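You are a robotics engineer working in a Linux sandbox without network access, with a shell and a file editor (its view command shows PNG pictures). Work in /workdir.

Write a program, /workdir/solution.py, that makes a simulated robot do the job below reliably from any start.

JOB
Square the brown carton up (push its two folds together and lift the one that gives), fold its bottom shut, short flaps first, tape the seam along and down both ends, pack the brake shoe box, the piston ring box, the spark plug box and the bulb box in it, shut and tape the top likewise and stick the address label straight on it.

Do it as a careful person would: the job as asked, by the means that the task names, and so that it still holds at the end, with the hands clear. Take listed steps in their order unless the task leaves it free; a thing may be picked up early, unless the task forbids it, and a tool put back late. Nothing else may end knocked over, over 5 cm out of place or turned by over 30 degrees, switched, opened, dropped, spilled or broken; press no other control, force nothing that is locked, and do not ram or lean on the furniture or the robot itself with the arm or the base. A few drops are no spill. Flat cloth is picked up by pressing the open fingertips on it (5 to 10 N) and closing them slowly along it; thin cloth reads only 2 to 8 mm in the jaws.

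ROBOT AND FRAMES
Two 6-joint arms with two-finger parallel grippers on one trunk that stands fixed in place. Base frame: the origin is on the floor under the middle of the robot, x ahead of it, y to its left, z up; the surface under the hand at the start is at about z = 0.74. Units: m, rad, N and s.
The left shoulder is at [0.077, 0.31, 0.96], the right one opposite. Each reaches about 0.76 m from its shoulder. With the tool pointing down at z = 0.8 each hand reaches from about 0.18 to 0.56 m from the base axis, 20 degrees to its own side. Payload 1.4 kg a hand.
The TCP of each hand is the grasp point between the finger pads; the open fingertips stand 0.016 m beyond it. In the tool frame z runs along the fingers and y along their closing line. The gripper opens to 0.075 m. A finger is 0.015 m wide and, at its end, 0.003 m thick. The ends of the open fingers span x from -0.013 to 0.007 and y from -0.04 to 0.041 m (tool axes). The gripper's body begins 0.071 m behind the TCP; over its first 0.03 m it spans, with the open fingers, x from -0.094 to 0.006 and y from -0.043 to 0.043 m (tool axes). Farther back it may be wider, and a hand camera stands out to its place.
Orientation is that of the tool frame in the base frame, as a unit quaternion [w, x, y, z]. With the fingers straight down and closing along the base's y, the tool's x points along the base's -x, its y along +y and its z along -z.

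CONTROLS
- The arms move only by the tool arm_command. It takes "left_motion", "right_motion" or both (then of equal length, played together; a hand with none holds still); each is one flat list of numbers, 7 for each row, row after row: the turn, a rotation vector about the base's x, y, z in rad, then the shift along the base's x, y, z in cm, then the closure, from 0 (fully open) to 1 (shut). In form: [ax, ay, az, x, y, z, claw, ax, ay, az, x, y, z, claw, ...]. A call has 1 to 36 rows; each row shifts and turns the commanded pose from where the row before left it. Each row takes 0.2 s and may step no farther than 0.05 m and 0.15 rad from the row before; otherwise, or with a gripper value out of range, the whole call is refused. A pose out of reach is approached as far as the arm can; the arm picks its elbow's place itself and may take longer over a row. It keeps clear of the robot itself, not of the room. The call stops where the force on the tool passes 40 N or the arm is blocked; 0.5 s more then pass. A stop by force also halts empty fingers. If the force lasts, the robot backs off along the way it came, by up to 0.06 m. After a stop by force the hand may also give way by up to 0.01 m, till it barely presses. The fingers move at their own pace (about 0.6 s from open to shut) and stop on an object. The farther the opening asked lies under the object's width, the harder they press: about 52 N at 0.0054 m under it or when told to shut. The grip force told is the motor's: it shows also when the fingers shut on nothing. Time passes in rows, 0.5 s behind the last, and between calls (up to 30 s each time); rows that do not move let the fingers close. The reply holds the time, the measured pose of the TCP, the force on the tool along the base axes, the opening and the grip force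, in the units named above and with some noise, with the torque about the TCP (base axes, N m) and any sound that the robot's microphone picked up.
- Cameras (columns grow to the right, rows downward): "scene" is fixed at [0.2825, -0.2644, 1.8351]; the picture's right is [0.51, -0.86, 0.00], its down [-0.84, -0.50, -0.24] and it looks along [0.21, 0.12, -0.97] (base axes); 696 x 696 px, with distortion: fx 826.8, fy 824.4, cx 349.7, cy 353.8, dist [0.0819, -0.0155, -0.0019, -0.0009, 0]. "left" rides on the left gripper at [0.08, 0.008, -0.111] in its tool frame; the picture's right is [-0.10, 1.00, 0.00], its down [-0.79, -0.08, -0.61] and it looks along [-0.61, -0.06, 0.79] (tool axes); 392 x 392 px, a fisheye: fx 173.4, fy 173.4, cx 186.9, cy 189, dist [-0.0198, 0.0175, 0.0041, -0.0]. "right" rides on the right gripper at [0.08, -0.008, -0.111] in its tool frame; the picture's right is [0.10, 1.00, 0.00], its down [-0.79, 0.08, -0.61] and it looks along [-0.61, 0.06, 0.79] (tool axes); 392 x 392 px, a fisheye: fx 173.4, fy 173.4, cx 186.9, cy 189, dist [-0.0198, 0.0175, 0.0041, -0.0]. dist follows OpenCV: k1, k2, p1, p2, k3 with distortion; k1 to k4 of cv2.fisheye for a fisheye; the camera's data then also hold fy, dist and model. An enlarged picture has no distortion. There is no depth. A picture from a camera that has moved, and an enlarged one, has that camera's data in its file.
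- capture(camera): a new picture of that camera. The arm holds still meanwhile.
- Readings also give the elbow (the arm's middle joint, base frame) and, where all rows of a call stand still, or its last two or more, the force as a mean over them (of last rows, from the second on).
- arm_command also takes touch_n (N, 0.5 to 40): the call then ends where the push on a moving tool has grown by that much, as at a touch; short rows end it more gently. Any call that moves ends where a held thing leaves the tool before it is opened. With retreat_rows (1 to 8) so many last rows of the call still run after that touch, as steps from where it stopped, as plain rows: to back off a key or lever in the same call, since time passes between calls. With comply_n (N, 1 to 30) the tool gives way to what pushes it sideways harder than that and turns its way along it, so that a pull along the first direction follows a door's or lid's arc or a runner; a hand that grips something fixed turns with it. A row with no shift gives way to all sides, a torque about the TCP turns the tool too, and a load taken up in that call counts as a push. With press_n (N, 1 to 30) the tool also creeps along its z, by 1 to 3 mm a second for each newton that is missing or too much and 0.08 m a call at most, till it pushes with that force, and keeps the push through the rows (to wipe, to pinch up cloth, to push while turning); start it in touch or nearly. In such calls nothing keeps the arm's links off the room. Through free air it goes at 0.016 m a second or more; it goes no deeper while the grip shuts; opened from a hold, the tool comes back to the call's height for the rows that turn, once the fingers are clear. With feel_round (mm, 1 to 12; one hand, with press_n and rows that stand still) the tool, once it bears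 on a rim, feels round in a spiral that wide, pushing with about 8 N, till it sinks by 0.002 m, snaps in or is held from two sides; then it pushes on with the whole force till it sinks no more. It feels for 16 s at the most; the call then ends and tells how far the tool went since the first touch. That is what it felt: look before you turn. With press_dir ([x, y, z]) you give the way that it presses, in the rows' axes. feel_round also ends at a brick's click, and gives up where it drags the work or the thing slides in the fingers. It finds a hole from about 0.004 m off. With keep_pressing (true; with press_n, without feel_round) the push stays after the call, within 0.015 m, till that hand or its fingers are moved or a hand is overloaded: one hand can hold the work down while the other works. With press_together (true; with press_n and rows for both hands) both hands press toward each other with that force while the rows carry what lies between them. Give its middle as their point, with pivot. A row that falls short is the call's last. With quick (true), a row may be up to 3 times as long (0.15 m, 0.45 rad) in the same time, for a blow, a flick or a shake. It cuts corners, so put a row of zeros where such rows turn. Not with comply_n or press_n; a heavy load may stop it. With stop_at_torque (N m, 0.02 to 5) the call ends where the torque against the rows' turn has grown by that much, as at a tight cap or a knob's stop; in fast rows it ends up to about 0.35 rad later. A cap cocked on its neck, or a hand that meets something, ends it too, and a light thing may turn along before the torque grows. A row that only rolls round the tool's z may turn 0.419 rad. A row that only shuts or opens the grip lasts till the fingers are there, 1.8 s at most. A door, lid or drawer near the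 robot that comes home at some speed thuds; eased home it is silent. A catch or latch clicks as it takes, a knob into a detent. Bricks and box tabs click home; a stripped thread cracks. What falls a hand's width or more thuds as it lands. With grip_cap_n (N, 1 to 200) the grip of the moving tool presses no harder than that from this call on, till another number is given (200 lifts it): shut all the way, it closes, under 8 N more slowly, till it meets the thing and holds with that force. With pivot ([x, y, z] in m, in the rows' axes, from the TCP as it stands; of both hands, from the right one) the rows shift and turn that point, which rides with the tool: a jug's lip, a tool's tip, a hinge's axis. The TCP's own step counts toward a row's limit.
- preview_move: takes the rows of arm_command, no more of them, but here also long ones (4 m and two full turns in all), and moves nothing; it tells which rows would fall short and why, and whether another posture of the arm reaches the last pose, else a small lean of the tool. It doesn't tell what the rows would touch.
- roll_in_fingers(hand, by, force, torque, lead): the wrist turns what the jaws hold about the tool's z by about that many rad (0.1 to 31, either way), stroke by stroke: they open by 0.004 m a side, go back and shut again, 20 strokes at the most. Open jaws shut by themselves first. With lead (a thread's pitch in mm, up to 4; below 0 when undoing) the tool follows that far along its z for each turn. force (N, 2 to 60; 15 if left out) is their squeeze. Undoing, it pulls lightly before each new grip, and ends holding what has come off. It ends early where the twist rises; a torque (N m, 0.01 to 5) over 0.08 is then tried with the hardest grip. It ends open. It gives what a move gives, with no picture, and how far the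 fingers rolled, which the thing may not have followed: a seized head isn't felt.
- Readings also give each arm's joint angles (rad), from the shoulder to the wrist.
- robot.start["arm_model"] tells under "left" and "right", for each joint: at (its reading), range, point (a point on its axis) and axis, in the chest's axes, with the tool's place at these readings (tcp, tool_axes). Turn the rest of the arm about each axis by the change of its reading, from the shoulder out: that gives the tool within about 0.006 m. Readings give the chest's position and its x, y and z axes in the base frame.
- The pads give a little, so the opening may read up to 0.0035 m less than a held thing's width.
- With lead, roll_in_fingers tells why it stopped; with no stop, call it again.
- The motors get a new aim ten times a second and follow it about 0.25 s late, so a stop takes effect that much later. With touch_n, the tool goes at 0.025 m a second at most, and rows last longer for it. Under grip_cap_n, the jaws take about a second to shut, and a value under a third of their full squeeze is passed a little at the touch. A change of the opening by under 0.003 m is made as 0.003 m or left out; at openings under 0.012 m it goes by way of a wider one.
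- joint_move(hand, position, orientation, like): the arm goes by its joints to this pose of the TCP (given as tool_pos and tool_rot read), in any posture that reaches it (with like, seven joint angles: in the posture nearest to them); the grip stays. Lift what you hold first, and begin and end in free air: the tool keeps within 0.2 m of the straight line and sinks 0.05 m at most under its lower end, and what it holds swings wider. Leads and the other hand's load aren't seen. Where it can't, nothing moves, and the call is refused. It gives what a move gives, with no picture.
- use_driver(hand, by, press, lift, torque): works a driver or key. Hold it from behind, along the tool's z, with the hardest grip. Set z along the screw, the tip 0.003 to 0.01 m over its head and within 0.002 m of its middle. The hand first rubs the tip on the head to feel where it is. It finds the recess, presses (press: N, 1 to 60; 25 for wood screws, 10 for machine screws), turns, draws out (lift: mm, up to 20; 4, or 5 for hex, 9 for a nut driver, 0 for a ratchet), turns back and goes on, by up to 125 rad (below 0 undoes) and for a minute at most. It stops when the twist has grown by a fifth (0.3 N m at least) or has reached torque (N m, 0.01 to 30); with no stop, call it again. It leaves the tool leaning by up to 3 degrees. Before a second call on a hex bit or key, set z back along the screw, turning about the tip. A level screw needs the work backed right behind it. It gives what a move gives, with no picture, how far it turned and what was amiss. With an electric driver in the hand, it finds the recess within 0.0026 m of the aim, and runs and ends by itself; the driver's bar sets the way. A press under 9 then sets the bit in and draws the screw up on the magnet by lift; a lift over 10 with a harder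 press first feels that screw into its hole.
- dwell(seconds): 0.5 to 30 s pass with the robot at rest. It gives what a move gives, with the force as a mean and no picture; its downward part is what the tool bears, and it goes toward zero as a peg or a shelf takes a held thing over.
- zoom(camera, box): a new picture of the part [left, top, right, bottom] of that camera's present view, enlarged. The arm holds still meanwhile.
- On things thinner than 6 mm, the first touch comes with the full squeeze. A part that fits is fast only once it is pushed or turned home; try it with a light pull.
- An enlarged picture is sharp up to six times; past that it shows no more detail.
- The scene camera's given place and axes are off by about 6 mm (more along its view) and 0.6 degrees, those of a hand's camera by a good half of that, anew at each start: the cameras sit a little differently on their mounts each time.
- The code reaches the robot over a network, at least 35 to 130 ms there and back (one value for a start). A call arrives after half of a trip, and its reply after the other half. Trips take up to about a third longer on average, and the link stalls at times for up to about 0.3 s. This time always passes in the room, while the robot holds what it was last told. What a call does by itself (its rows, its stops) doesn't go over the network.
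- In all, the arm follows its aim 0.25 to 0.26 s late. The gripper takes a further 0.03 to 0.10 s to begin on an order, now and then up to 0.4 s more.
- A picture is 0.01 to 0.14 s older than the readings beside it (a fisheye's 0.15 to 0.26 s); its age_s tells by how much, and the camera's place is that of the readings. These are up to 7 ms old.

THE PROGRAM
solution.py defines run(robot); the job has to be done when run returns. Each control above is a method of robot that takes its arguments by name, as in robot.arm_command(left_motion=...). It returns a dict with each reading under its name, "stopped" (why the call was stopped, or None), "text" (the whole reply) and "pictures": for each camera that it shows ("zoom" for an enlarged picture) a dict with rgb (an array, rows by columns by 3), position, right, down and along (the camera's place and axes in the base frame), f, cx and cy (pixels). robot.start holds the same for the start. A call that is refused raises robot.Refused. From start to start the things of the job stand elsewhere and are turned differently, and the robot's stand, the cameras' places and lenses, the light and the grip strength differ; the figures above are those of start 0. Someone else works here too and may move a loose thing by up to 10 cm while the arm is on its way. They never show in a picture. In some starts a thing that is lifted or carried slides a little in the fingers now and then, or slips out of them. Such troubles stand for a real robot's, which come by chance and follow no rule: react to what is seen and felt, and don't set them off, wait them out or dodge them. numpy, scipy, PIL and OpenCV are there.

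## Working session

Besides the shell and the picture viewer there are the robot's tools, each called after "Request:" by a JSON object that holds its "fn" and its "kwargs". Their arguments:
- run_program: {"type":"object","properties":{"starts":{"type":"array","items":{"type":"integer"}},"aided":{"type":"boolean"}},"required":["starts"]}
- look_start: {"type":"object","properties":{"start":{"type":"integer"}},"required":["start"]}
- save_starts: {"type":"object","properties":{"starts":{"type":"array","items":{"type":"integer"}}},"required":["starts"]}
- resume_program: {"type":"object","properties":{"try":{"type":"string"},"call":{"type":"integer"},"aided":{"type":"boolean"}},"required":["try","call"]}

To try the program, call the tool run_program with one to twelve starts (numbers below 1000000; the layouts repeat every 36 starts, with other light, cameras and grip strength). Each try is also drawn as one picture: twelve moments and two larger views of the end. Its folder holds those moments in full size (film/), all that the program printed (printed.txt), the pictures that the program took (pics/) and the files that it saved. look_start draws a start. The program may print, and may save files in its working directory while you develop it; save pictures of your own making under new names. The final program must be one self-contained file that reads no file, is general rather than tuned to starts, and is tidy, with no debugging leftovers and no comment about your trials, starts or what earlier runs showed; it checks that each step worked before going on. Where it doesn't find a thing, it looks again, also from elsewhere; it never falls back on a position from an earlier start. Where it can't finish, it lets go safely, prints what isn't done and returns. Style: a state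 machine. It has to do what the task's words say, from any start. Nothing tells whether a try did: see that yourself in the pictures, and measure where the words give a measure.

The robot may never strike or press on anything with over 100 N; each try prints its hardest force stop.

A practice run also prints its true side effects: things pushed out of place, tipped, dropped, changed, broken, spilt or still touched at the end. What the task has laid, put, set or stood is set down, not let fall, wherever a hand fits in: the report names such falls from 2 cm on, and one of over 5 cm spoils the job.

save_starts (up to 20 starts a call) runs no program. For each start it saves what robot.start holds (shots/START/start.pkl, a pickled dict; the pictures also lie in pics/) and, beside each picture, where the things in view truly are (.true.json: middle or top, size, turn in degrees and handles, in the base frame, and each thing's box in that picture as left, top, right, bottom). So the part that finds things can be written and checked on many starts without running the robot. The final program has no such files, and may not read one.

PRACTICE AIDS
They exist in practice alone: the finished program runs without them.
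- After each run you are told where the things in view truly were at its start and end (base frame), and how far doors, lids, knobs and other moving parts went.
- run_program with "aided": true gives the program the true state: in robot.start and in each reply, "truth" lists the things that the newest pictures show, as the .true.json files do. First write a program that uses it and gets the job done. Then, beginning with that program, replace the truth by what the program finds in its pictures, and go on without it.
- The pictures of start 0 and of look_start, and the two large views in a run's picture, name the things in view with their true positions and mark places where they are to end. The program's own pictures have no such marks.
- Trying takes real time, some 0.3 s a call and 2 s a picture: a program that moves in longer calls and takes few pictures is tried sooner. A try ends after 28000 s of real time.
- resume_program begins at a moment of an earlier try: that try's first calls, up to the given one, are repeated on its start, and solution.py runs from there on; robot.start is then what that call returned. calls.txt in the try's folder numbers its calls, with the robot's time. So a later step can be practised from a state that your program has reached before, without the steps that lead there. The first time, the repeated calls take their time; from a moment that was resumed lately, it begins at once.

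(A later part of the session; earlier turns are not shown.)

```bash
cd /workdir && sed -n 303,432p job.py; cat plan.py
```

```text
                return
            self.carry_gun(GUN_REST)
        raise Trouble('the tape gun cannot be taken for taping')

    def carry_gun(self, there):
        def merit(grip):
            aims = [on_handle(gun, grip).by(up * Z) for gun in (self.things['gun'], there) for up in (0, 0.06)]
            return min(ease(self.right, aims), 0.7)

        grip = max(CARRY_GRIPS, key=merit)
        if not self.lift_gun(grip):
            raise Trouble('the tape gun is out of reach')
        self.lay_gun(there, grip)

    # ---- states ----------------------------------------------------------
    def calibrate(self):
        """Each hand looks at the things from many postures; that shows where its fingers truly are."""
        self.things = {'all that lies about': Block((0.8, 0, TABLE), (1.2, 2, 0.17))}
        self.park()
        before, views = self.eye.overview(self.eye.view()), []
        if 'leaflet' in before:
            self.things['leaflet'] = before.pop('leaflet')
        if len(before) < 2:
            raise Trouble('too few things are in view')
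        middle = vec(*np.mean([place_of(thing)[:2] for thing in before.values()], axis=0), TABLE)
        for hand in self.hands:
            for aim in postures(hand, middle - (hand is self.right) * 0.08 * Y, self.others(), self.setbacks):
                self.arms.travel(hand, aim, self.others())
                views.append(self.eye.view(hand))
            self.park(hand)
        views.append(self.eye.view())
        after = self.eye.overview(views[-1])
        self.eye.calibrate(views, {name: after[name] for name in before if name in after
                                   and norm((place_of(after[name]) - place_of(before[name]))[:2]) < 0.003})
        return 'survey'

    def survey(self):
        view = self.eye.view()
        found = self.eye.overview(view)
        self.carton = found.pop('carton', None) or self.seek('carton', lambda view: self.eye.carton_anywhere(view, Tube(ZERO, 0, 2)))
        found['label'] = found.get('label') or self.seek('label', self.eye.label, view)
        self.things = {**found, 'feeder': feeder(found['label'])}
        self.things['gun'] = self.seek('tape gun', self.eye.gun, view)
        return 'clear'

    def clear(self):
        """Makes room for the carton, and brings each item to where it can be taken for packing."""
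        for _ in range(9):
            self.park()
            self.locate(ITEMS, self.eye.view())
            amiss = [name for name in ITEMS if self.in_the_way(self.things[name])
                     or max([merit for merit, _ in self.packing_grasps(name, self.things[name])], default=0) < 0.2]
            if not amiss:
                return 'square'
            self.shelve(min(amiss, key=lambda name: norm(self.things[name].centre - self.left.base)))
        raise Trouble('the items cannot be put in order')

    @staticmethod
    def in_the_way(item):
        return item.centre[1] - abs(item.R[1, :2]) @ item.size[:2] / 2 < 0.1

    def open_up(self, tube, stance, leans):
        """Pushes the right fold against a fingertip at the left one and lifts it; tells whether the carton has opened."""
        arms, first = self.arms, max(6, tube.angle)

        def press(*steps, **options):
            pairs = [squeeze(tube, angle, force, leans, stance) for angle, force in steps]
            arms.move(*map(list, zip(*pairs)), **{'speed': 0.04, **options})
            return norm(self.left.point() - self.right.point())

        left, right = squeeze(tube, tube.angle, 0, leans, stance)
        arms.move(left.by(0.015 * Z, push=ZERO), right.by(0.015 * Z - 0.025 * tube.a))
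        arms.settle(*self.hands)
        arms.move(left, right.by(-0.025 * tube.a), speed=0.03, hold=1)
        arms.go(self.right, right.but(push=4 * tube.a), speed=0.025)
        press((tube.angle, 8), speed=0.025, hold=1)
        if tube.angle > 25:
            return True
        before = press((first, 12), hold=1)
        press((first, 24), hold=2)
        press((first + 16, 24), speed=0.02)
        if before - press((first + 28, 12), hold=1) > 0.009 and norm(self.left.point() - left.point) < 0.018:
            return True
        press((first + 20, 8), (tube.angle, 6), (tube.angle, 0))
        arms.move(left.by(0.02 * Z, push=ZERO), right.by(0.02 * Z - 0.02 * tube.a), speed=0.05)
        return False

    def square(self):
        """Opens the carton between two fingertips, carries it to its place and bends it on till it stays open."""
        arms, tube = self.arms, self.look()
        if abs(tube.angle - 90) < 8:
            return 'stand'
        goal = Tube((np.clip(self.eye.edges[0] + 0.12, 0.42, 0.47), -0.2), 0, 70)
        shove = 0.008 * tube.a

        def merit(stance):
            aims = squeeze(tube, tube.angle, 18, SQUEEZE_LEANS[0], stance), squeeze(tube, 60, 8, (58, 0), stance)
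            return (sum(min(ease(hand, both, self.others()), 0.7) for hand, both in zip(self.hands, zip(*aims)))
                    - abs(stance[0]) * 3 - abs(stance[1] - 6) / 150 - abs(stance[2] - 11) / 100)

        stance = max(product((0, 0.035, -0.035), (-8, 6, 16, 26, 35), (0, 11, 20, 28)), key=merit)
        tube = self.approach(lambda tube: [aim.by(0.02 * hand.side * tube.a + 0.06 * Z) for hand, aim
                                           in zip(self.hands, squeeze(tube, tube.angle, 0, SQUEEZE_LEANS[0], stance))])
        tube = tube.moved(tube.c + shove, tube.yaw)
        if not self.open_up(tube, stance, SQUEEZE_LEANS[self.setbacks % len(SQUEEZE_LEANS)]):
            raise Trouble('the carton does not open')
        left, right = squeeze(tube, 60, 8, (58, 0), stance)
        left_end, right_end = squeeze(goal, 60, 8, (58, 0), (stance[0], 6, 11))
        self.guesses = [Tube(tube.c, tube.yaw, 50), goal, Tube(goal.c, 0, 10), Tube(goal.c, 0, 120)]
        arms.move(left, right, speed=0.06, rate=20)
        arms.move([aim.by(0.012 * Z, push=aim.push * (1, 1, 0) + 2 * Z) for aim in (left, left_end)] + [left_end],
                  [right.by(0.012 * Z), right_end.by(0.012 * Z), right_end], speed=0.06, rate=20)

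        def wall(angle, push):
            return right_end.but(point=goal.fold(angle, 0.168) - 0.004 * (sin(angle) * goal.a + cos(angle) * Z), push=push)

        arms.go(self.right, *(wall(angle, 4 * unit(goal.a - Z)) for angle in (75, 90, 105, 115)), speed=0.06)
        arms.go(self.left, left_end.by(0.01 * goal.a + 0.005 * Z, push=ZERO), left_end.by(0.16 * goal.a + 0.1 * Z, push=ZERO))
        arms.go(self.right, wall(130, -2 * Z), wall(148, -2 * Z), speed=0.06)
        arms.wait(CREASE_SETS)
        arms.go(self.right, *(wall(angle, ZERO) for angle in (130, 115, 100, 85)), speed=0.05)
        arms.shift(self.right, 0.08 * Z - 0.05 * goal.a)
        self.carton, self.guesses = Tube(goal.c + 0.03 * goal.a, 0, 90), []
        if abs(self.look().angle - 90) > 10:
            raise Trouble('the carton does not stay square')
        return 'stand'

    def roll(self, tube, box, far_end):
        """Stands a lying carton up by its near upper flap."""
        arms, hand = self.arms, self.left
from arm import *
from itertools import product

# --------------------------------------------------------------------------
# The things
# --------------------------------------------------------------------------
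LONG, SHORT, WALL = 0.24, 0.17, 0.1014      # the carton between its creases
CARD, FLAP = 0.0035, 0.086
OUTSIDE = vec(SHORT + 2 * CARD, LONG + 2 * CARD, WALL + 2 * CARD)
UPRIGHT, UPSIDE_DOWN = TABLE + CARD + WALL, TABLE + FLAP + WALL     # heights of the upper creases
SIDES = ('left', 'right', 'near', 'far')
SHUT_FLAPS = dict.fromkeys(SIDES, 90.0)
ITEMS = {'brake shoe box': vec(0.115, 0.055, 0.036), 'piston ring box': vec(0.058, 0.056, 0.020),
         'spark plug box': vec(0.085, 0.026, 0.024), 'bulb box': vec(0.075, 0.040, 0.038)}
LABEL, FEEDER = vec(0.114, 0.076, 0.0), vec(0.118, 0.12, 0.075)
GUN = vec(0.307, 0.125, 0.058)              # lying on its side, x from the handle to the roller
HANDLE, ROLLER = vec(-0.056, -0.0175, -0.002), vec(0.142, -0.052, 0.0)
HUB = vec(0.037, 0.008, 0.025)
HANDLE_WIDTH, ROLLER_RADIUS, HUB_RADIUS = 0.023, 0.012, 0.037


class Tube:
    """The carton lying on a long wall, flat or opened; f runs through it, away from the robot."""

    def __init__(self, xy, yaw, angle, shut=False):
        self.c, self.yaw, self.angle = vec(xy[0], xy[1], TABLE), yaw, angle
        self.shut = shut              # at its far end
        self.f, self.a, _ = rot(Z, yaw).T

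    def moved(self, xy, yaw):
        return Tube(xy, yaw, self.angle, self.shut)

    def stop(self):
        """The fold that stays on the table."""
        return self.c + (LONG / 2 + 0.001) * self.a

    def fold(self, angle, length=SHORT + 0.004):
        """The fold that rises."""
        return self.c - LONG / 2 * self.a + length * (sin(angle) * Z - cos(angle) * self.a)

    def blocks(self):
        rising = self.fold(self.angle, SHORT + CARD * sin(self.angle))
        folds = [self.stop(), self.fold(0, 0), rising, rising + LONG * self.a]
        cut = FLAP * self.shut
        return [Block((p + q) / 2 + CARD / 2 * Z - cut / 2 * self.f, (WALL + 2 * flap - cut, CARD, norm(q - p)),
                      frame(q - p, self.f))
                for p, q, flap in zip(folds, folds[1:] + folds[:1], (FLAP, FLAP - 0.004) * 2)]


class Box:
    """The carton standing; f is its forward axis, a runs along the seam to the left."""

    def __init__(self, xy, yaw, rim, angle=None):
        self.c, self.yaw, self.rim = vec(xy[0], xy[1], rim), yaw, rim
        self.R = rot(Z, yaw)
        self.f, self.a, _ = self.R.T
        self.angle = dict(angle or dict.fromkeys(SIDES, 0.0))     # of the upper flaps, inward

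    def moved(self, xy, yaw):
        return Box(xy, yaw, self.rim, self.angle)

    def out(self, side):
        return {'left': self.a, 'right': -self.a, 'near': -self.f, 'far': self.f}[side]

    def crease(self, side):
        if side in ('near', 'far'):
            return self.c + SHORT / 2 * self.out(side)
        return self.c + LONG / 2 * self.out(side) - 0.004 * Z

    def axes(self, side, angle):
        """The way a flap runs from its crease, and its outward normal."""
        out = self.out(side)
        return cos(angle) * Z - sin(angle) * out, cos(angle) * out + sin(angle) * Z

    def on(self, side, angle, reach, off=0.0):
        along, normal = self.axes(side, angle)
        return self.crease(side) + reach * along + (CARD + off) * normal

    def blocks(self):
        blocks = []
        for side, angle in self.angle.items():
            out, crease = self.out(side), self.crease(side)
            across, width = np.cross(Z, out), LONG if side in ('near', 'far') else SHORT
            along, normal = self.axes(side, angle)
            height = crease[2] - TABLE
            blocks += [Block(crease + CARD / 2 * out - height / 2 * Z, (CARD, width, height),
                             np.column_stack([out, across, Z])),
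                       Block(self.on(side, angle, FLAP / 2, -CARD / 2), (CARD, width, FLAP),
                             np.column_stack([normal, across, along]))]
        return blocks


def lying(xy, yaw, size, under=TABLE):
    return Block(vec(xy[0], xy[1], under + size[2] / 2), size, rot(Z, yaw))


# --------------------------------------------------------------------------
# How the hands go about each step
# --------------------------------------------------------------------------
def postures(hand, middle, blocks, seed):
    """Poses as unlike as can be from which the hand's camera sees a point, in a handy order."""
    ways = np.random.default_rng(seed).uniform((0.28, -0.1, 0.88, -90, 0, -100), (0.56, 0.3, 1.0, 90, 65, 100), (2500, 6))
    p, R = ways[:, :3] * (1, hand.side, 1), np.array([tool(*way[3:]) for way in ways])
    q, sight = hand.solve(p, R), middle - p + 0.11 * R[..., 2]
    seen = (sight * (R @ (-0.3, 0, 0.95))).sum(1) > 0.9 * np.linalg.norm(sight, axis=1)
    q = q[seen & (scores(hand, p, R) > 0.9) & (hand.gaps(q, blocks, 0.075) > 0.04)]
    chosen, order = [q[0]], [hand.q]
    while len(chosen) < 9:
        chosen.append(q[np.argmax(np.linalg.norm(q[:, None] - chosen, axis=-1).min(1))])
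    while chosen:
        order.append(chosen.pop(np.argmin([norm(angles - order[-1]) for angles in chosen])))
    return [hand.aim_at(angles, OPEN) for angles in order[1:]]


def slanted(toward, forward, x):
    """Fingers down, leaning by (direction, degrees) two ways."""
    return frame(-Z + sum(np.tan(np.radians(lean)) * way for way, lean in (toward, forward)), x)


def from_side(side, lean, flip=1):
    """Fingers down, leaning in from a side; the camera is on that side unless flipped."""
    return frame(-cos(lean) * Z - sin(lean) * side, flip * (cos(lean) * side - sin(lean) * Z))


def squeeze(tube, angle, force, leans, stance):
    """Both fingertips press the folds toward each other."""
    along, left_forward, right_forward = stance
    stop, fold = tube.stop() + along * tube.f, tube.fold(angle) + along * tube.f
    return (Aim(stop + 0.003 * tube.a, slanted((-tube.a, leans[0]), (tube.f, left_forward), -tube.f), SHUT,
                push=-0.88 * force * tube.a - (2 + force / 7) * Z),
            Aim(fold, slanted((tube.a, leans[1]), (tube.f, right_forward), -tube.f), SHUT,
                push=force * unit(stop - fold) - 2 * Z * (angle < 1)))


def roll_up(tube, box, far_end, slant, along):
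    """The left hand holds the near upper flap of a lying carton and rolls it over its far edge."""
    half = OUTSIDE[0] / 2
    edge, crease = vec(far_end, 0, -half), vec(-WALL / 2, 0, half - CARD / 2)
    held = vec(0.016 - FLAP, along, 0)
    grip = frame(heading(-slant), -heading(-slant - 90))
    first, last = tube.c + far_end * tube.f, box.c * (1, 1, 0) + TABLE * Z - half * box.f
    aims, late = [], far_end < FLAP
    for pitch, share, lift, lead in ((0, 0, 0, 0), (10, 0.1, 4, 8), (22, 0.5, 8, 10), (34, 0.9, 6, 12), (45, 1, 0, 12),
                                     (57, 1, -4, 10), (70, 1, -4, 2), (80, 1, -2, -4), (90, 1, 0, -8)):
        share = min(1, pitch / 70) if late else share
        R = rot(Z, tube.yaw + share * (box.yaw - tube.yaw)) @ rot(Y, pitch)
        flap = R @ rot(Y, lead)
        point = first + share * (last - first) + lift / 1000 * Z + R @ (crease - edge) + flap @ held
        aims.append(Aim(point, flap @ rot(Y, 12 * (pitch == 0)) @ grip, SHUT, at=ZERO))
    return aims


def spring(side, angle):
    """The moment with which a crease resists."""
    return (0.15 + 0.25 * np.radians(angle)) * (1.4 if side in ('near', 'far') else 1)


def push_flap(box, side, angle, R, width, reach=0.064, share=1.0, at=TIP):
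    return Aim(box.on(side, angle, reach, 0.003), R, closure(width), at=at,
               push=-share * spring(side, angle) / reach * box.axes(side, angle)[1])


def fold_short(box, side, angle):
    """The left hand's open fingertips keep the carton from turning; the right hand's are shut."""
    def planned(*values):
        return np.interp(angle, (0, 30, 60, 90, 120), values)

    share = planned(1, 1, 0.9, 0.7, 0.6)
    if side == 'left':
        return push_flap(box, side, angle, from_side(box.a, planned(52, 48, 42, 33, 26)), 0.06, share=share)
    R = (rot(box.a, -planned(38, 36, 30, 18, 15)) @ from_side(-box.a, planned(45, 43, 38, 22, 12))
         @ rot(Z, planned(35, 40, 45, 38, 20)))
    return push_flap(box, side, angle, R, 0.0, share=share)


def pinch_near(box, angle):
    """The left hand holds the near flap by its left end."""
    along = box.axes('near', angle)[0]
    return Aim(box.on('near', angle, 0.05, -CARD / 2) + 0.1 * box.a,
               frame(-cos(63) * along - sin(63) * box.a, -along), SHUT, at=ZERO)


def bar(box):
    """The slope of the right hand's fingers lies across both short flaps."""
    return Aim(box.c + 0.012 * box.a + 0.035 * box.f - 0.003 * Z, rot(Z, -5) @ from_side(-box.a, 44, -1), SHUT,
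               at=vec(-0.045, 0, -0.018))


def shove_near(box, angle):
    return push_flap(box, 'near', angle, from_side(-box.f, 35), 0.05, 0.06, 0.6).by(-0.03 * box.a)


def hook_far(box, angle):
    """The left hand's outer finger draws the far flap down."""
    width = np.interp(angle, [0, 30], [0.075, 0.045])
    z = unit(-Z - np.tan(np.radians(40)) * box.a + np.tan(np.radians(np.interp(angle, [0, 70], [15, 0]))) * box.f)
    y = unit(box.f - z * (z @ box.f))
    sign = np.sign(np.cross(y, z) @ box.a)
    R = np.column_stack([sign * np.cross(y, z), sign * y, z])
    return push_flap(box, 'far', angle, R, width, 0.063, 0.9, vec(-0.002, sign * width / 2, 0.016)).by(
        0.078 * box.a - 0.002 * box.axes('far', angle)[1])


def hold_seam(box):
    """The left hand has a fingertip on each long flap."""
    return Aim(box.c + 0.072 * box.a + (CARD + 0.002) * Z, from_side(box.a, 37), closure(0.045), push=-15 * Z)


def gun_grip(lean, aside, flip):
    """The tool's axes in the gun's."""
    return rot(X, aside) @ frame(sin(lean) * X - cos(lean) * Z, flip * X)


TAPE_GRIP = gun_grip(18, -5, 1)
CARRY_GRIPS = [gun_grip(lean, aside, -1) for lean, aside in ((10, 0), (20, 0), (30, 0), (30, -10), (40, -10))]
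GUN_REST = lying(vec(0.37, -0.53, 0) - rot(Z, 42) @ HANDLE, 42, GUN)
GUN_BALLS = ((vec(0.037, 0.008, 0), 0.058), (ROLLER, 0.025), (vec(0.1, -0.03, 0), 0.03), (vec(-0.13, -0.018, 0), 0.016))


def on_handle(gun, grip):
    return Aim(gun.centre + gun.R @ HANDLE, gun.R @ grip, closure(0.06), at=ZERO)


def roller(box, along, height, lean, push=ZERO):
    """The gun's roller is at a place on the line of the seam, the height counted from the lid."""
    x, y = -cos(48 - lean) * box.a - sin(48 - lean) * Z, cos(48 - lean) * Z - sin(48 - lean) * box.a
    return Aim(box.c + along * box.a + (CARD + height) * Z, np.column_stack([x, y, np.cross(x, y)]) @ TAPE_GRIP,
               SHUT, push, TAPE_GRIP.T @ (ROLLER - HANDLE))


def straddle(hand, boxes, corner, blocks):
    """The ways in which the open fingers can straddle an upright edge of the carton in each of its poses."""
    choices = []
    for flip, lean in product((1, -1), (0, 10, 20, 30)):
        aims = []
        for box in boxes:
            out, edge = unit(box.R @ corner), box.R @ (corner * OUTSIDE / 2)
            point = box.c + edge - 0.022 * out + (CARD - 0.024) * Z
            slope, across = np.tan(np.radians(lean)) * unit((point - hand.base) * (1, 1, 0)), np.cross(Z, out)
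            aims.append(Aim(point, frame(slope - 0.5 * across * (slope @ across) - Z, flip * out), closure(0.06),
                            push=-3.5 * unit(edge)))
        merit = min(ease(hand, [aims[i], aims[i].by(0.04 * Z - 0.02 * unit(aims[i].push))], blocks + [
            Block(boxes[i].c - 0.06 * Z, (SHORT - 0.03, LONG - 0.03, 0.1), boxes[i].R)]) for i in (0, -1))
        choices.append((min(merit, ease(hand, aims), 0.8) - lean / 150, aims, np.array([hand.angles(aim) for aim in aims])))
    return choices


def turning(hands, box, xy, turn, blocks):
    """The aims by which both hands carry two opposite corners through as much of a turn as they can."""
    choices = []
    for step, side in product({min(abs(turn), most) for most in (85, 70, 55, 40, 25)}, (1, -1)):
        there = xy if step == abs(turn) else vec(xy[0], min(xy[1], -0.11))
        boxes = [box.moved(box.c[:2] + k * (there - box.c[:2]), box.yaw + k * step * np.sign(turn))
                 for k in np.linspace(0, 1, 5)]
        corner = vec(side, 1, 0)
        corner *= np.sign(boxes[2].R @ (corner * OUTSIDE) @ heading(125))
        merit, left, right = max(
            ((min(one[0], two[0], hands[0].apart(one[2], two[2]).min() / 0.06 - 0.5) + (one[0] + two[0]) / 50, one[1], two[1])
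             for one, two in product(*(straddle(hand, boxes, hand.side * corner, blocks) for hand in hands))),
            key=lambda choice: choice[0])
        choices.append((min(merit, 0.35) + 0.02 * merit + (step + 30 * (step == abs(turn))) / 800,
                        merit, left, right, boxes[-1]))
    return max(choices, key=lambda choice: choice[0])[1:]


def tipping(hand, box, forward):
    """A hand has a pad on an end wall and its other finger on the near wall while the carton tips forward."""
    out, inset, rise, height = hand.side * box.a, 0.04, 0.025, 0.127
    first = box.c * (1, 1, 0) + (inset - OUTSIDE[0] / 2) * box.f
    last = box.c * (1, 1, 0) + forward * box.f
    aims = []
    for share in np.linspace(0, 1, 7):
        tipped = rot(box.a, 90 * share)
        lever = tipped @ ((inset - OUTSIDE[0]) * box.f + height * Z)
        y = tipped @ unit(np.sqrt(0.075 ** 2 - inset ** 2 - rise ** 2) * out + inset * box.f - rise * Z)
        pitch = 50 + 36 * share
        z = cos(pitch) * box.f - sin(pitch) * Z
        z = unit(z - out * (z @ y) / (out @ y))
        point = first + share * (last - first) + (TABLE + lever[2] + 0.004 * sin(180 * share)) * Z
        aims.append(Aim(point + OUTSIDE[1] / 2 * out - 0.0375 * y, frame(z, hand.side * np.cross(y, z)), OPEN))
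    return aims


class Grasp:
    """A way to hold an item from above, told in axes that lie level with x along the jaws' slot."""

    def __init__(self, item, quarter, skew, tilt, lean, along):
        self.size = item.size[[1, 0, 2]] if quarter % 2 else item.size
        length, self.width, height = self.size
        self.R = rot(X, lean) @ tool(0, tilt)
        self.grip = closure(self.width / cos(skew) + 0.028)
        lowest = 0.004 + opening(self.grip) / 2 * abs(sin(lean)) + 0.005 * sin(tilt)
        self.offset = vec(along * length, 0, max(lowest, height - 0.028) + 0.016 * cos(tilt))
        self.yaw = bearing(item.R[:, 0]) + 90 * quarter
        self.pick = self.at(item.centre, self.yaw, item.centre[2] - height / 2)
        self.pick.R = rot(Z, skew) @ self.pick.R
        self.fits = (self.width / cos(skew) + 0.015 * abs(sin(skew)) < 0.063
                     and lowest + self.width / 2 * abs(sin(lean)) < height - 0.01)
        self.cost = abs(skew) / 80 + abs(lean) / 60 + abs(along) + (tilt / 70) ** 2

    def at(self, xy, yaw, under):
        """The hand's aim with the item standing at a place."""
        return Aim(vec(xy[0], xy[1], under) + rot(Z, yaw) @ self.offset, rot(Z, yaw) @ self.R, self.grip, at=ZERO)

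    def balls(self):
        radius = norm(self.size[1:]) / 2
        return np.array([[*(self.R.T @ (vec(x, 0, self.size[2] / 2) - self.offset)), radius]
                         for x in vec(-0.4, 0, 0.4) * self.size[0]])


def grasps(hand, item, blocks, tilts, leans=(0,), alongs=(0,)):
    """The grasps that the hand can reach, the best first, each with its merit."""
    every = [Grasp(item, *way) for way in product(range(4), (0, 8, -8, 18, -18, 28, -28), tilts, leans, alongs)
             if item.size[1 - way[0] % 2] < 0.06]
    every = [grasp for grasp in every if grasp.fits]
    if not every:
        return []
    p, R = np.array([grasp.pick.point for grasp in every]), np.array([grasp.pick.R for grasp in every])
    width = opening(every[0].grip)
    merits = np.minimum(scores(hand, p, R, blocks, width, TABLE - 0.012), scores(hand, p + 0.07 * Z, R))
    rated = [(min(merit, 0.7) - grasp.cost, grasp) for merit, grasp in zip(merits, every) if merit > 0.2]
    return sorted(rated, key=lambda pair: -pair[0])


def entry(grasp, box, along, row, under):
    """The way of a held item from above the flaps down into the carton."""
    low = grasp.at(box.c + along * box.a + row * box.f, box.yaw - 90, under).but(grip=SHUT)
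    top = box.rim + FLAP - under
    return [low.by(up * Z - inward * row * box.f, R=rot(box.f, -raised) @ low.R)
            for up, inward, raised in ((top + 0.04, 0.7, 22), (top - 0.03, 0.7, 8), (top - 0.09, 0.6, 0), (0.045, 0, 0), (0, 0, 0))]


def pinch_label(label, pitch):
    """The left hand holds the label by the end that points back along its x."""
    way = label.R[:, 0]
    return Aim(label.centre - (LABEL[0] / 2 - 0.016) * way,
               frame(cos(pitch) * way - sin(pitch) * Z, np.cross(Z, way)), SHUT)
```

```bash
cd /workdir && cat arm.py
```

```text
from contextlib import suppress

import numpy as np
from scipy.spatial.transform import Rotation

# --------------------------------------------------------------------------
# Geometry
# --------------------------------------------------------------------------
X, Y, Z = np.eye(3)
ZERO = np.zeros(3)
TABLE = 0.74


class Trouble(Exception):
    """A step did not work out."""


def vec(*numbers):
    return np.array(numbers, float)


def norm(v):
    return float(np.linalg.norm(v))


def unit(v):
    return np.asarray(v, float) / norm(v)


def sin(degrees):
    return np.sin(np.radians(degrees))


def cos(degrees):
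    return np.cos(np.radians(degrees))


def wrap(degrees, period=360.0):
    return (degrees + period / 2) % period - period / 2


def heading(degrees):
    return vec(cos(degrees), sin(degrees), 0)


def bearing(v):
    return float(np.degrees(np.arctan2(v[1], v[0])))


def about(axis, radians):
    """The matrix of a turn about a unit axis, or a stack of them for many angles."""
    x, y, z = axis
    k = np.array([[0, -z, y], [z, 0, -x], [-y, x, 0]])
    radians = np.asarray(radians)[..., None, None]
    return np.eye(3) + np.sin(radians) * k + (1 - np.cos(radians)) * (k @ k)


def rot(axis, degrees):
    return about(unit(axis), np.radians(degrees))


def turned(rotvec):
    return about(unit(rotvec), norm(rotvec)) if norm(rotvec) > 1e-12 else np.eye(3)


def rotvec(matrix):
    return Rotation.from_matrix(matrix).as_rotvec()


def frame(z, x):
    """The axes whose z is given and whose x lies as near to x as it can."""
    z = unit(z)
    x = unit(x - z * (x @ z))
    return np.column_stack([x, np.cross(z, x), z])


def tool(azimuth, tilt, roll=0.0):
    """Fingers down, raised by tilt toward azimuth and rolled about themselves."""
    return rot(Z, azimuth) @ rot(Y, -tilt) @ frame(-Z, -X) @ rot(Z, roll)


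class Block:
    """A box in the room."""

    def __init__(self, centre, size, R=np.eye(3)):
        self.centre, self.size, self.R = np.asarray(centre, float), np.asarray(size, float), R

    def distance(self, points):
        d = abs((points - self.centre) @ self.R) - self.size / 2
        return np.linalg.norm(np.maximum(d, 0), axis=-1) + np.minimum(d.max(-1), 0)

    def moved(self, centre, turn=np.eye(3)):
        return Block(centre, self.size, turn @ self.R)


# --------------------------------------------------------------------------
# The arms
# --------------------------------------------------------------------------
JOINT_LOW = vec(-2.583, -1.536, 0.30, -1.536, 0.035, -2.059)
JOINT_HIGH = vec(3.019, 2.059, 3.054, 1.536, 3.107, 2.059)
STIFFNESS = vec(80, 80, 80, 10, 10, 10)                    # N m / rad
DEAD_BAND = vec(0.006, 0.019, 0.017, 0.018, 0.013, 0.012)  # rad, from friction
DROOP = vec(0, -0.003, -0.003, 0, 0, 0)                    # rad
SOFTNESS = 0.003                                           # m / N, roughly
MOST_GIVE = 0.112                                          # a command farther off counts as blocked
TIP = vec(-0.002, 0, 0.016)                                # the fingertips, tool axes
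OPEN, SHUT = 0.0, 1.0
FINGER_BALLS = np.array(    # x, y, z, radius in tool axes, with the jaws shut
    [(x, side * r, z, r) for side in (1, -1)
     for x, z, r in ((-0.003, 0.011, 0.004), (-0.004, -0.008, 0.007), (-0.003, -0.035, 0.009),
                     (-0.035, -0.025, 0.007), (-0.065, -0.055, 0.007))])
HAND_BALLS = np.array(
    [(x, y, z, 0.008) for x in (-0.088, -0.044, 0.0) for y in (-0.037, 0, 0.037) for z in (-0.078, -0.098)]
    + [(0.03, 0, -0.125, 0.012), (0.055, 0, -0.125, 0.014), (0.08, 0, -0.111, 0.02),
       (-0.044, 0, -0.125, 0.035), (-0.044, 0, -0.166, 0.038), (-0.044, 0, -0.2, 0.038)])
BULK_BALLS = np.array(      # the hand as the robot sees it when it keeps its arms apart
    [(-0.009, 0, -0.009, 0.012), (-0.015, 0, -0.048, 0.034), (-0.037, 0, -0.09, 0.062),
     (-0.048, 0, -0.166, 0.066), (0.071, 0, -0.097, 0.026)])
NOTHING = np.zeros((0, 4))
BODY = [Block((0, 0, 0.72), (0.31, 0.84, 0.3)), Block((-0.02, 0, 1.1), (0.12, 0.12, 0.6)),
        Block((0.05, 0.3, 0.92), (0.13, 0.13, 0.2)), Block((0.05, -0.3, 0.92), (0.13, 0.13, 0.2))]


def closure(width):
    return float(np.clip(1 - width / 0.075, 0, 1))


def opening(grip):
    return 0.075 * (1 - grip)


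class Chain:
    """The kinematics of an arm. Its flaws are the joints' offsets, and the shift and the turn of its base."""

    def __init__(self, side, flaws=np.zeros(12)):
        self.side, self.offsets = side, flaws[:6]
        self.base, self.stance = vec(0.06, 0.3 * side, 0.96) + flaws[6:9], turned(flaws[9:12])

    def chain(self, q):
        """Position and axes of the tool, and each joint's point and axis (for one q or many)."""
        s = self.side
        steps = ((0.02, 0, 0), (0, 0, 0.264), (0.245, 0, 0.06), (0.074, 0, 0),
                 (0, 0, 0), (0.1663, 0, -0.044))
        axes = (-s * Z, Y, Y, Y, s * Z, -s * X)
        q = q + self.offsets - vec(0, 0, np.pi / 2, 0, np.pi / 2, 0)
        p, R, points, ways = self.base + 0 * q[..., :3], self.stance, [], []
        for i, (axis, step) in enumerate(zip(axes, steps)):
            R = R @ about(axis, q[..., i])
            points.append(p)
            ways.append(R @ axis)
            p = p + R @ step
        return p, R @ np.column_stack([-Z, Y, X]), np.stack(points, -2), np.stack(ways, -2)

    def solve(self, p, R):
        """Joint angles for one pose or many, limits aside; too far a pose gives a stretched arm."""
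        x, z = R[..., 0] @ self.stance, R[..., 2] @ self.stance
        d = (p - self.base) @ self.stance - 0.1663 * z - 0.044 * x
        azimuth = np.arctan2(d[..., 1], d[..., 0])
        out = about(Z, azimuth) @ X
        aside = np.clip(z[..., 1] * out[..., 0] - z[..., 0] * out[..., 1], -1, 1)
        pitch = np.arctan2(-z[..., 2], (z * out).sum(-1))
        r, h = (d * out).sum(-1) - 0.02 - 0.074 * np.cos(pitch), d[..., 2] + 0.074 * np.sin(pitch)
        upper, fore = 0.264, np.hypot(0.245, 0.06)
        bend = np.arccos(np.clip((r * r + h * h - upper ** 2 - fore ** 2) / (2 * upper * fore), -1, 1))
        q2 = np.arctan2(r, h) - np.arctan2(fore * np.sin(bend), upper + fore * np.cos(bend))
        q3 = bend + np.arctan2(0.06, 0.245)
        q4 = wrap(pitch - q2 - q3 + np.pi / 2, 2 * np.pi)
        q5 = np.pi / 2 + self.side * np.arcsin(aside)
        x0 = -np.sin(pitch)[..., None] * out - np.cos(pitch)[..., None] * Z
        q6 = -self.side * np.arctan2((x * np.cross(z, x0)).sum(-1), (x * x0).sum(-1))
        return np.stack([-self.side * azimuth, q2, q3, q4, q5, q6], -1) - self.offsets


class Hand(Chain):
    """One arm as it truly is, with what it was last told and what it reads."""

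    def __init__(self, name):
        super().__init__(1 if name == 'left' else -1)
        self.name = name
        self.told = Chain(self.side)  # the arm as the robot takes it to be
        self.q = None                 # joint angles as read
        self.width = None             # opening as read
        self.sent = None              # commanded position and axes
        self.aim = None               # where it is meant to be
        self.sense = np.zeros(6)      # the way each joint last slid
        self.trim = np.zeros(6)       # learnt correction of the command
        self.load = (0.0, ZERO)       # weight and centre of what it carries
        self.carried = NOTHING        # balls that stand in for what it carries
        self.other = None

    def amend(self, flaws):
        q = self.angles(self.aim)
        super().__init__(self.side, flaws)
        self.aim = self.aim_at(q, self.aim.grip)

    def placed(self, q, own, radii):
        """Centres and radii of the hand's own balls and of six that stand in for forearm and wrist."""
        p, R, joints, _ = self.chain(q)
        elbow, wrist, beyond = (joints[..., i:i + 1, :] for i in (2, 3, 4))
        arm = elbow + vec(0, 0.25, 0.5, 0.75, 1)[:, None] * (wrist - elbow)
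        centres = p[..., None, :] + own[:, :3] @ np.swapaxes(R, -1, -2)
        return np.concatenate([centres, arm, (wrist + beyond) / 2], -2), np.r_[own[:, 3], radii]

    def balls(self, q, width):
        fingers = FINGER_BALLS + np.outer(np.sign(FINGER_BALLS[:, 1]), vec(0, width / 2, 0, 0))
        return self.placed(q, np.vstack([fingers, HAND_BALLS, self.carried]), (0.05, 0.045, 0.04, 0.04, 0.04, 0.04))

    def apart(self, q, other_q):
        """The gap between the two arms."""
        (centres, radii), (others, their_radii) = (
            hand.placed(angles, np.vstack([BULK_BALLS, hand.carried]), (0.045, 0.056, 0.054, 0.05, 0.04, 0.06))
            for hand, angles in ((self, q), (self.other, other_q)))
        distances = np.linalg.norm(centres[..., :, None, :] - others[..., None, :, :], axis=-1)
        return (distances - radii[:, None] - their_radii).min((-1, -2))

    def each_gap(self, q, blocks, width, floor=TABLE, alone=False):
        """The gaps to the floor, to each part of the robot and to each block, for one q or many."""
        centres, radii = self.balls(q, width)
        gaps = [(centres[..., 2] - radii).min(-1) - floor] + ([] if alone else [self.apart(q, self.other.q) - 0.025])
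        gaps += [(part.distance(centres[..., :-6, :]) - radii[:-6]).min(-1) - 0.01 for part in BODY]
        return np.stack(gaps + [(block.distance(centres) - radii).min(-1) for block in blocks], -1)

    def gaps(self, *args, **options):
        return self.each_gap(*args, **options).min(-1)

    def route(self, goal, blocks, margin=0.03):
        """Joint angles by way of which the arm gets to the goal with room to spare."""
        ends = np.array([self.angles(self.aim), self.angles(goal)])
        width = max(self.width, opening(goal.grip if goal.grip is not None else self.aim.grip))
        at_ends = self.each_gap(ends, blocks, width)
        chance = np.random.default_rng(0)
        best, spread = ends[0] + vec(1, 2)[:, None] / 3 * (ends[1] - ends[0]), 0.0
        for spread in (0.0, 0.25, 0.5, 0.25, 0.12):
            vias = best + spread * chance.normal(size=(100 if spread else 1, 2, 6)) * vec(1, 1, 1, 1, 1, 0.4)
            vias = np.clip(np.concatenate([best[None], vias]), JOINT_LOW + 0.05, JOINT_HIGH - 0.05)
            knots = np.concatenate([0 * vias[:, :1] + ends[0], vias, 0 * vias[:, :1] + ends[1]], 1)
            q = np.concatenate([np.linspace(knots[:, i], knots[:, i + 1], 9, axis=1) for i in range(3)], 1)
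            strides = np.linalg.norm(np.diff(q, axis=1, prepend=q[:, :1]) * vec(4, 4, 4, 2, 2, 1) / 10, axis=-1)
            gone = np.cumsum(strides, 1)[..., None]
            wanted = np.minimum(margin, np.minimum(at_ends[0] + 0.2 * gone, at_ends[1] + 0.2 * (gone[:, -1:] - gone)))
            lack = np.maximum(wanted - self.each_gap(q, blocks, width) - 0.003, 0).max((1, 2))
            pick = np.argmin(gone[:, -1, 0] + 50 * lack)
            best = vias[pick]
            if spread == 0 and lack[pick] == 0:
                break
        if lack[pick] > margin:
            raise Trouble('there is no free way for the %s hand' % self.name)
        return best

    def aim_at(self, q, grip=None):
        p, R = self.chain(q)[:2]
        return Aim(p + R @ TIP, R, grip)

    def angles(self, aim):
        return self.solve(aim.point - aim.R @ aim.at, aim.R)

    def command(self, aim):
        """The joint command under which the soft arm holds this aim, friction aside."""
        q = self.angles(aim)
        p, R, points, ways = self.chain(q)
        weight, centre = self.load
        torque = (np.cross(aim.point - points, aim.push) + aim.twist
                  + np.cross(p + R @ centre - points, weight * Z))
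        give = (torque * ways).sum(1) / STIFFNESS
        return q + give * min(1, MOST_GIVE / (norm(self.chain(q + give)[0] - p) + 1e-9)) + DROOP

    @property
    def R(self):
        return self.chain(self.q)[1]

    def point(self, at=TIP):
        """Where a point that rides with the tool is."""
        p, R = self.chain(self.q)[:2]
        return p + R @ at


class Aim:
    """A pose of a hand, given by the place of the tool's point `at`, and its push there."""

    def __init__(self, point, R, grip=None, push=ZERO, at=TIP, twist=ZERO):
        self.point, self.R, self.grip = np.asarray(point, float), R, grip
        self.push, self.at, self.twist = push, at, twist

    def but(self, **changes):
        return Aim(**{**vars(self), **changes})

    def by(self, shift, **changes):
        return self.but(point=self.point + shift, **changes)

    def about(self, at):
        """The same pose, told by another point of the tool."""
        point = self.point + self.R @ (at - self.at)
        return self.but(point=point, at=at, twist=self.twist + np.cross(self.point - point, self.push))

    def toward(self, other, share):
        a = self.about(other.at)
        mixed = {k: getattr(a, k) + share * (getattr(other, k) - getattr(a, k))
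                 for k in ('point', 'push', 'twist')}
        return other.but(R=turned(share * rotvec(other.R @ a.R.T)) @ a.R, **mixed)


class Arms:
    """Moves both hands along lists of aims, making up for their softness and friction."""

    def __init__(self, robot):
        self.robot = robot
        self.rips = 0                 # how often tape has been heard coming off the roll
        self.left, self.right = self.hands = Hand('left'), Hand('right')
        self.left.other, self.right.other = self.right, self.left
        self.read(robot.start)
        for hand in self.hands:
            self.restart(hand, OPEN)

    def read(self, reply):
        self.rips += sum(line.count('rip') for line in reply.get('text', '').splitlines() if line.startswith('heard'))
        for hand in self.hands:
            if hand.name + '_tool_pos' in reply:
                w, x, y, z = reply[hand.name + '_tool_rot']
                hand.q = hand.told.solve(np.array(reply[hand.name + '_tool_pos']),
                                         Rotation.from_quat([x, y, z, w]).as_matrix())
                hand.width = reply[hand.name + '_gripper_width']
        return reply

    @staticmethod
    def restart(hand, grip):
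        """Takes up from where a stop has left the hand."""
        hand.sent = hand.told.chain(hand.q)[:2]
        hand.aim = Aim(hand.point(), hand.R, grip)
        hand.sense, hand.trim = np.zeros(6), np.zeros(6)

    def move(self, left=None, right=None, speed=0.12, rate=40.0, hold=0, free=0, **options):
        """Each hand goes through its aims, both in step (m/s, degrees/s); the first `free` by the joints."""
        plans = {hand: aims if isinstance(aims, list) else [aims]
                 for hand, aims in zip(self.hands, (left, right)) if aims is not None}
        steps = {hand: [] for hand in plans}
        for i in range(max(map(len, plans.values()))):
            legs = {}
            for hand, aims in plans.items():
                a, b = steps[hand][-1] if i else hand.aim, aims[min(i, len(aims) - 1)]
                legs[hand] = a, b.but(grip=a.grip) if b.grip is None else b
            count = max(self.rows_for(a, b, speed, rate) for a, b in legs.values())
            for hand, (a, b) in legs.items():
                qa, qb = hand.angles(a), hand.angles(b)
                for share in np.arange(1, count + 1) / count:
                    step = a.toward(b, share)
                    if i < free:
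                        p, step.R = hand.chain(qa + share * (qb - qa))[:2]
                        step.point = p + step.R @ step.at
                    steps[hand].append(step)
        commands = {hand: self.commands(hand, steps[hand]) for hand in plans}
        self.play({hand: c + c[-1:] * hold for hand, c in commands.items()}, **options)

    @staticmethod
    def rows_for(a, b, speed, rate):
        a = a.about(b.at)
        seconds = max(norm(b.point - a.point + SOFTNESS * (b.push - a.push)) / speed,
                      np.degrees(norm(rotvec(b.R @ a.R.T))) / rate, norm(b.push - a.push) / 15)
        return max(1, int(np.ceil(seconds / 0.2 - 1e-6)))

    @staticmethod
    def commands(hand, steps):
        """Joint commands that lead each joint by its dead band the way it is to slide."""
        commands, before = [], hand.angles(hand.aim)
        for step in steps:
            q = hand.angles(step)
            hand.sense = np.clip(hand.sense + (q - before) / 0.002, -1, 1)
            commands.append((hand.command(step) + hand.sense * DEAD_BAND + hand.trim, step.grip))
            before = q
        hand.aim = steps[-1]
        return commands

    def play(self, commands, **options):
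        rows = {hand: [] for hand in commands}
        for entries in zip(*commands.values()):
            shifts = {}
            for hand, (q, grip) in zip(commands, entries):
                p, R = hand.told.chain(np.clip(q, JOINT_LOW + 0.004, JOINT_HIGH - 0.004))[:2]
                shifts[hand] = rotvec(R @ hand.sent[1].T), p - hand.sent[0], grip
                hand.sent = p, R
            parts = 1 + int(max(max(norm(turn) / 0.145, norm(shift) / 0.048) for turn, shift, _ in shifts.values()))
            for hand, (turn, shift, grip) in shifts.items():
                rows[hand] += [[*(turn / parts), *(100 * shift / parts), grip]] * parts
        short = set()
        for first in range(0, len(next(iter(rows.values()))), 36):
            motions = {hand.name + '_motion': [float(x) for row in rows[hand][first:first + 36] for x in row]
                       for hand in rows}
            reply = self.read(self.robot.arm_command(**motions, **options))
            if reply['stopped']:
                for hand in rows:
                    self.restart(hand, motions[hand.name + '_motion'][-1])
                raise Trouble('a move was cut short: ' + reply['stopped'][:110])
            short |= {hand for hand in rows if hand.name + ' hand out of reach' in reply['text']}
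        for hand in short:
            self.anchor(hand, reply)
        for hand in short:
            if norm(hand.point(hand.aim.at) - hand.aim.point) > 0.035 or norm(hand.aim.push) > 0:
                self.restart(hand, hand.aim.grip)
                raise Trouble('the %s hand does not get to its aim' % hand.name)

    def anchor(self, hand, reply):
        """A command that fell short lies somewhere unknown, so it is set anew to where the hand is."""
        hand.sent = hand.told.chain(hand.q)[:2]
        position, orientation, like = (list(reply[hand.name + key]) for key in ('_tool_pos', '_tool_rot', '_joint angles'))
        with suppress(self.robot.Refused):
            self.read(self.robot.joint_move(hand=hand.name, position=position, orientation=orientation, like=like))

    @staticmethod
    def learn(*hands, gain=0.8):
        """Adds what a hand still lacks of its aim to its further commands."""
        for hand in hands:
            hand.trim = hand.trim + gain * (hand.angles(hand.aim) - hand.q)

    def settle(self, *hands):
        """In free air, takes out what is left between the aim and the readings."""
        commands = {}
        self.wait(0.5)
        for hand in hands:
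            error = hand.angles(hand.aim) - hand.q
            hand.sense = np.where(abs(error) > 0.15 * DEAD_BAND, np.sign(error), hand.sense)
            hand.trim = hand.trim + error
            commands[hand] = [(hand.command(hand.aim) + hand.sense * DEAD_BAND + hand.trim, hand.aim.grip)] * 2
        self.play(commands)

    def go(self, hand, *aims, **options):
        self.move(**{hand.name: list(aims)}, **options)

    def travel(self, hand, goal, blocks, *then, **options):
        """Round the blocks to the goal, and from there straight on through further aims."""
        vias = [hand.aim_at(q, goal.grip) for q in hand.route(goal, blocks)]
        self.go(hand, *vias, goal, *then, free=3, **{'speed': 0.25, 'rate': 60, **options})

    def shift(self, hand, by, **options):
        self.go(hand, hand.aim.by(by), **options)

    def wait(self, seconds):
        self.read(self.robot.dwell(seconds=seconds))

    def grip(self, hand, grip, **options):
        self.go(hand, hand.aim.but(grip=grip), hold=3, **options)


def scores(hand, p, R, blocks=(), width=0.0, floor=-1.0):
    """For each pose: 1 where the joints and the hand have all the room they need, below 0 where they have none."""
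    q = hand.solve(p, R)
    joints = np.degrees(np.minimum(q - JOINT_LOW, JOINT_HIGH - q).min(-1)) / 20
    free = hand.gaps(q, blocks, width, floor, alone=True) / 0.015
    return np.minimum(np.minimum(joints, free), 1) + 0.05 * np.minimum(joints, 2)


def ease(hand, aims, blocks=()):
    """The worst score among the aims."""
    p, R = np.array([aim.point - aim.R @ aim.at for aim in aims]), np.array([aim.R for aim in aims])
    return float(scores(hand, p, R, blocks, max(opening(aim.grip) for aim in aims)).min())
```

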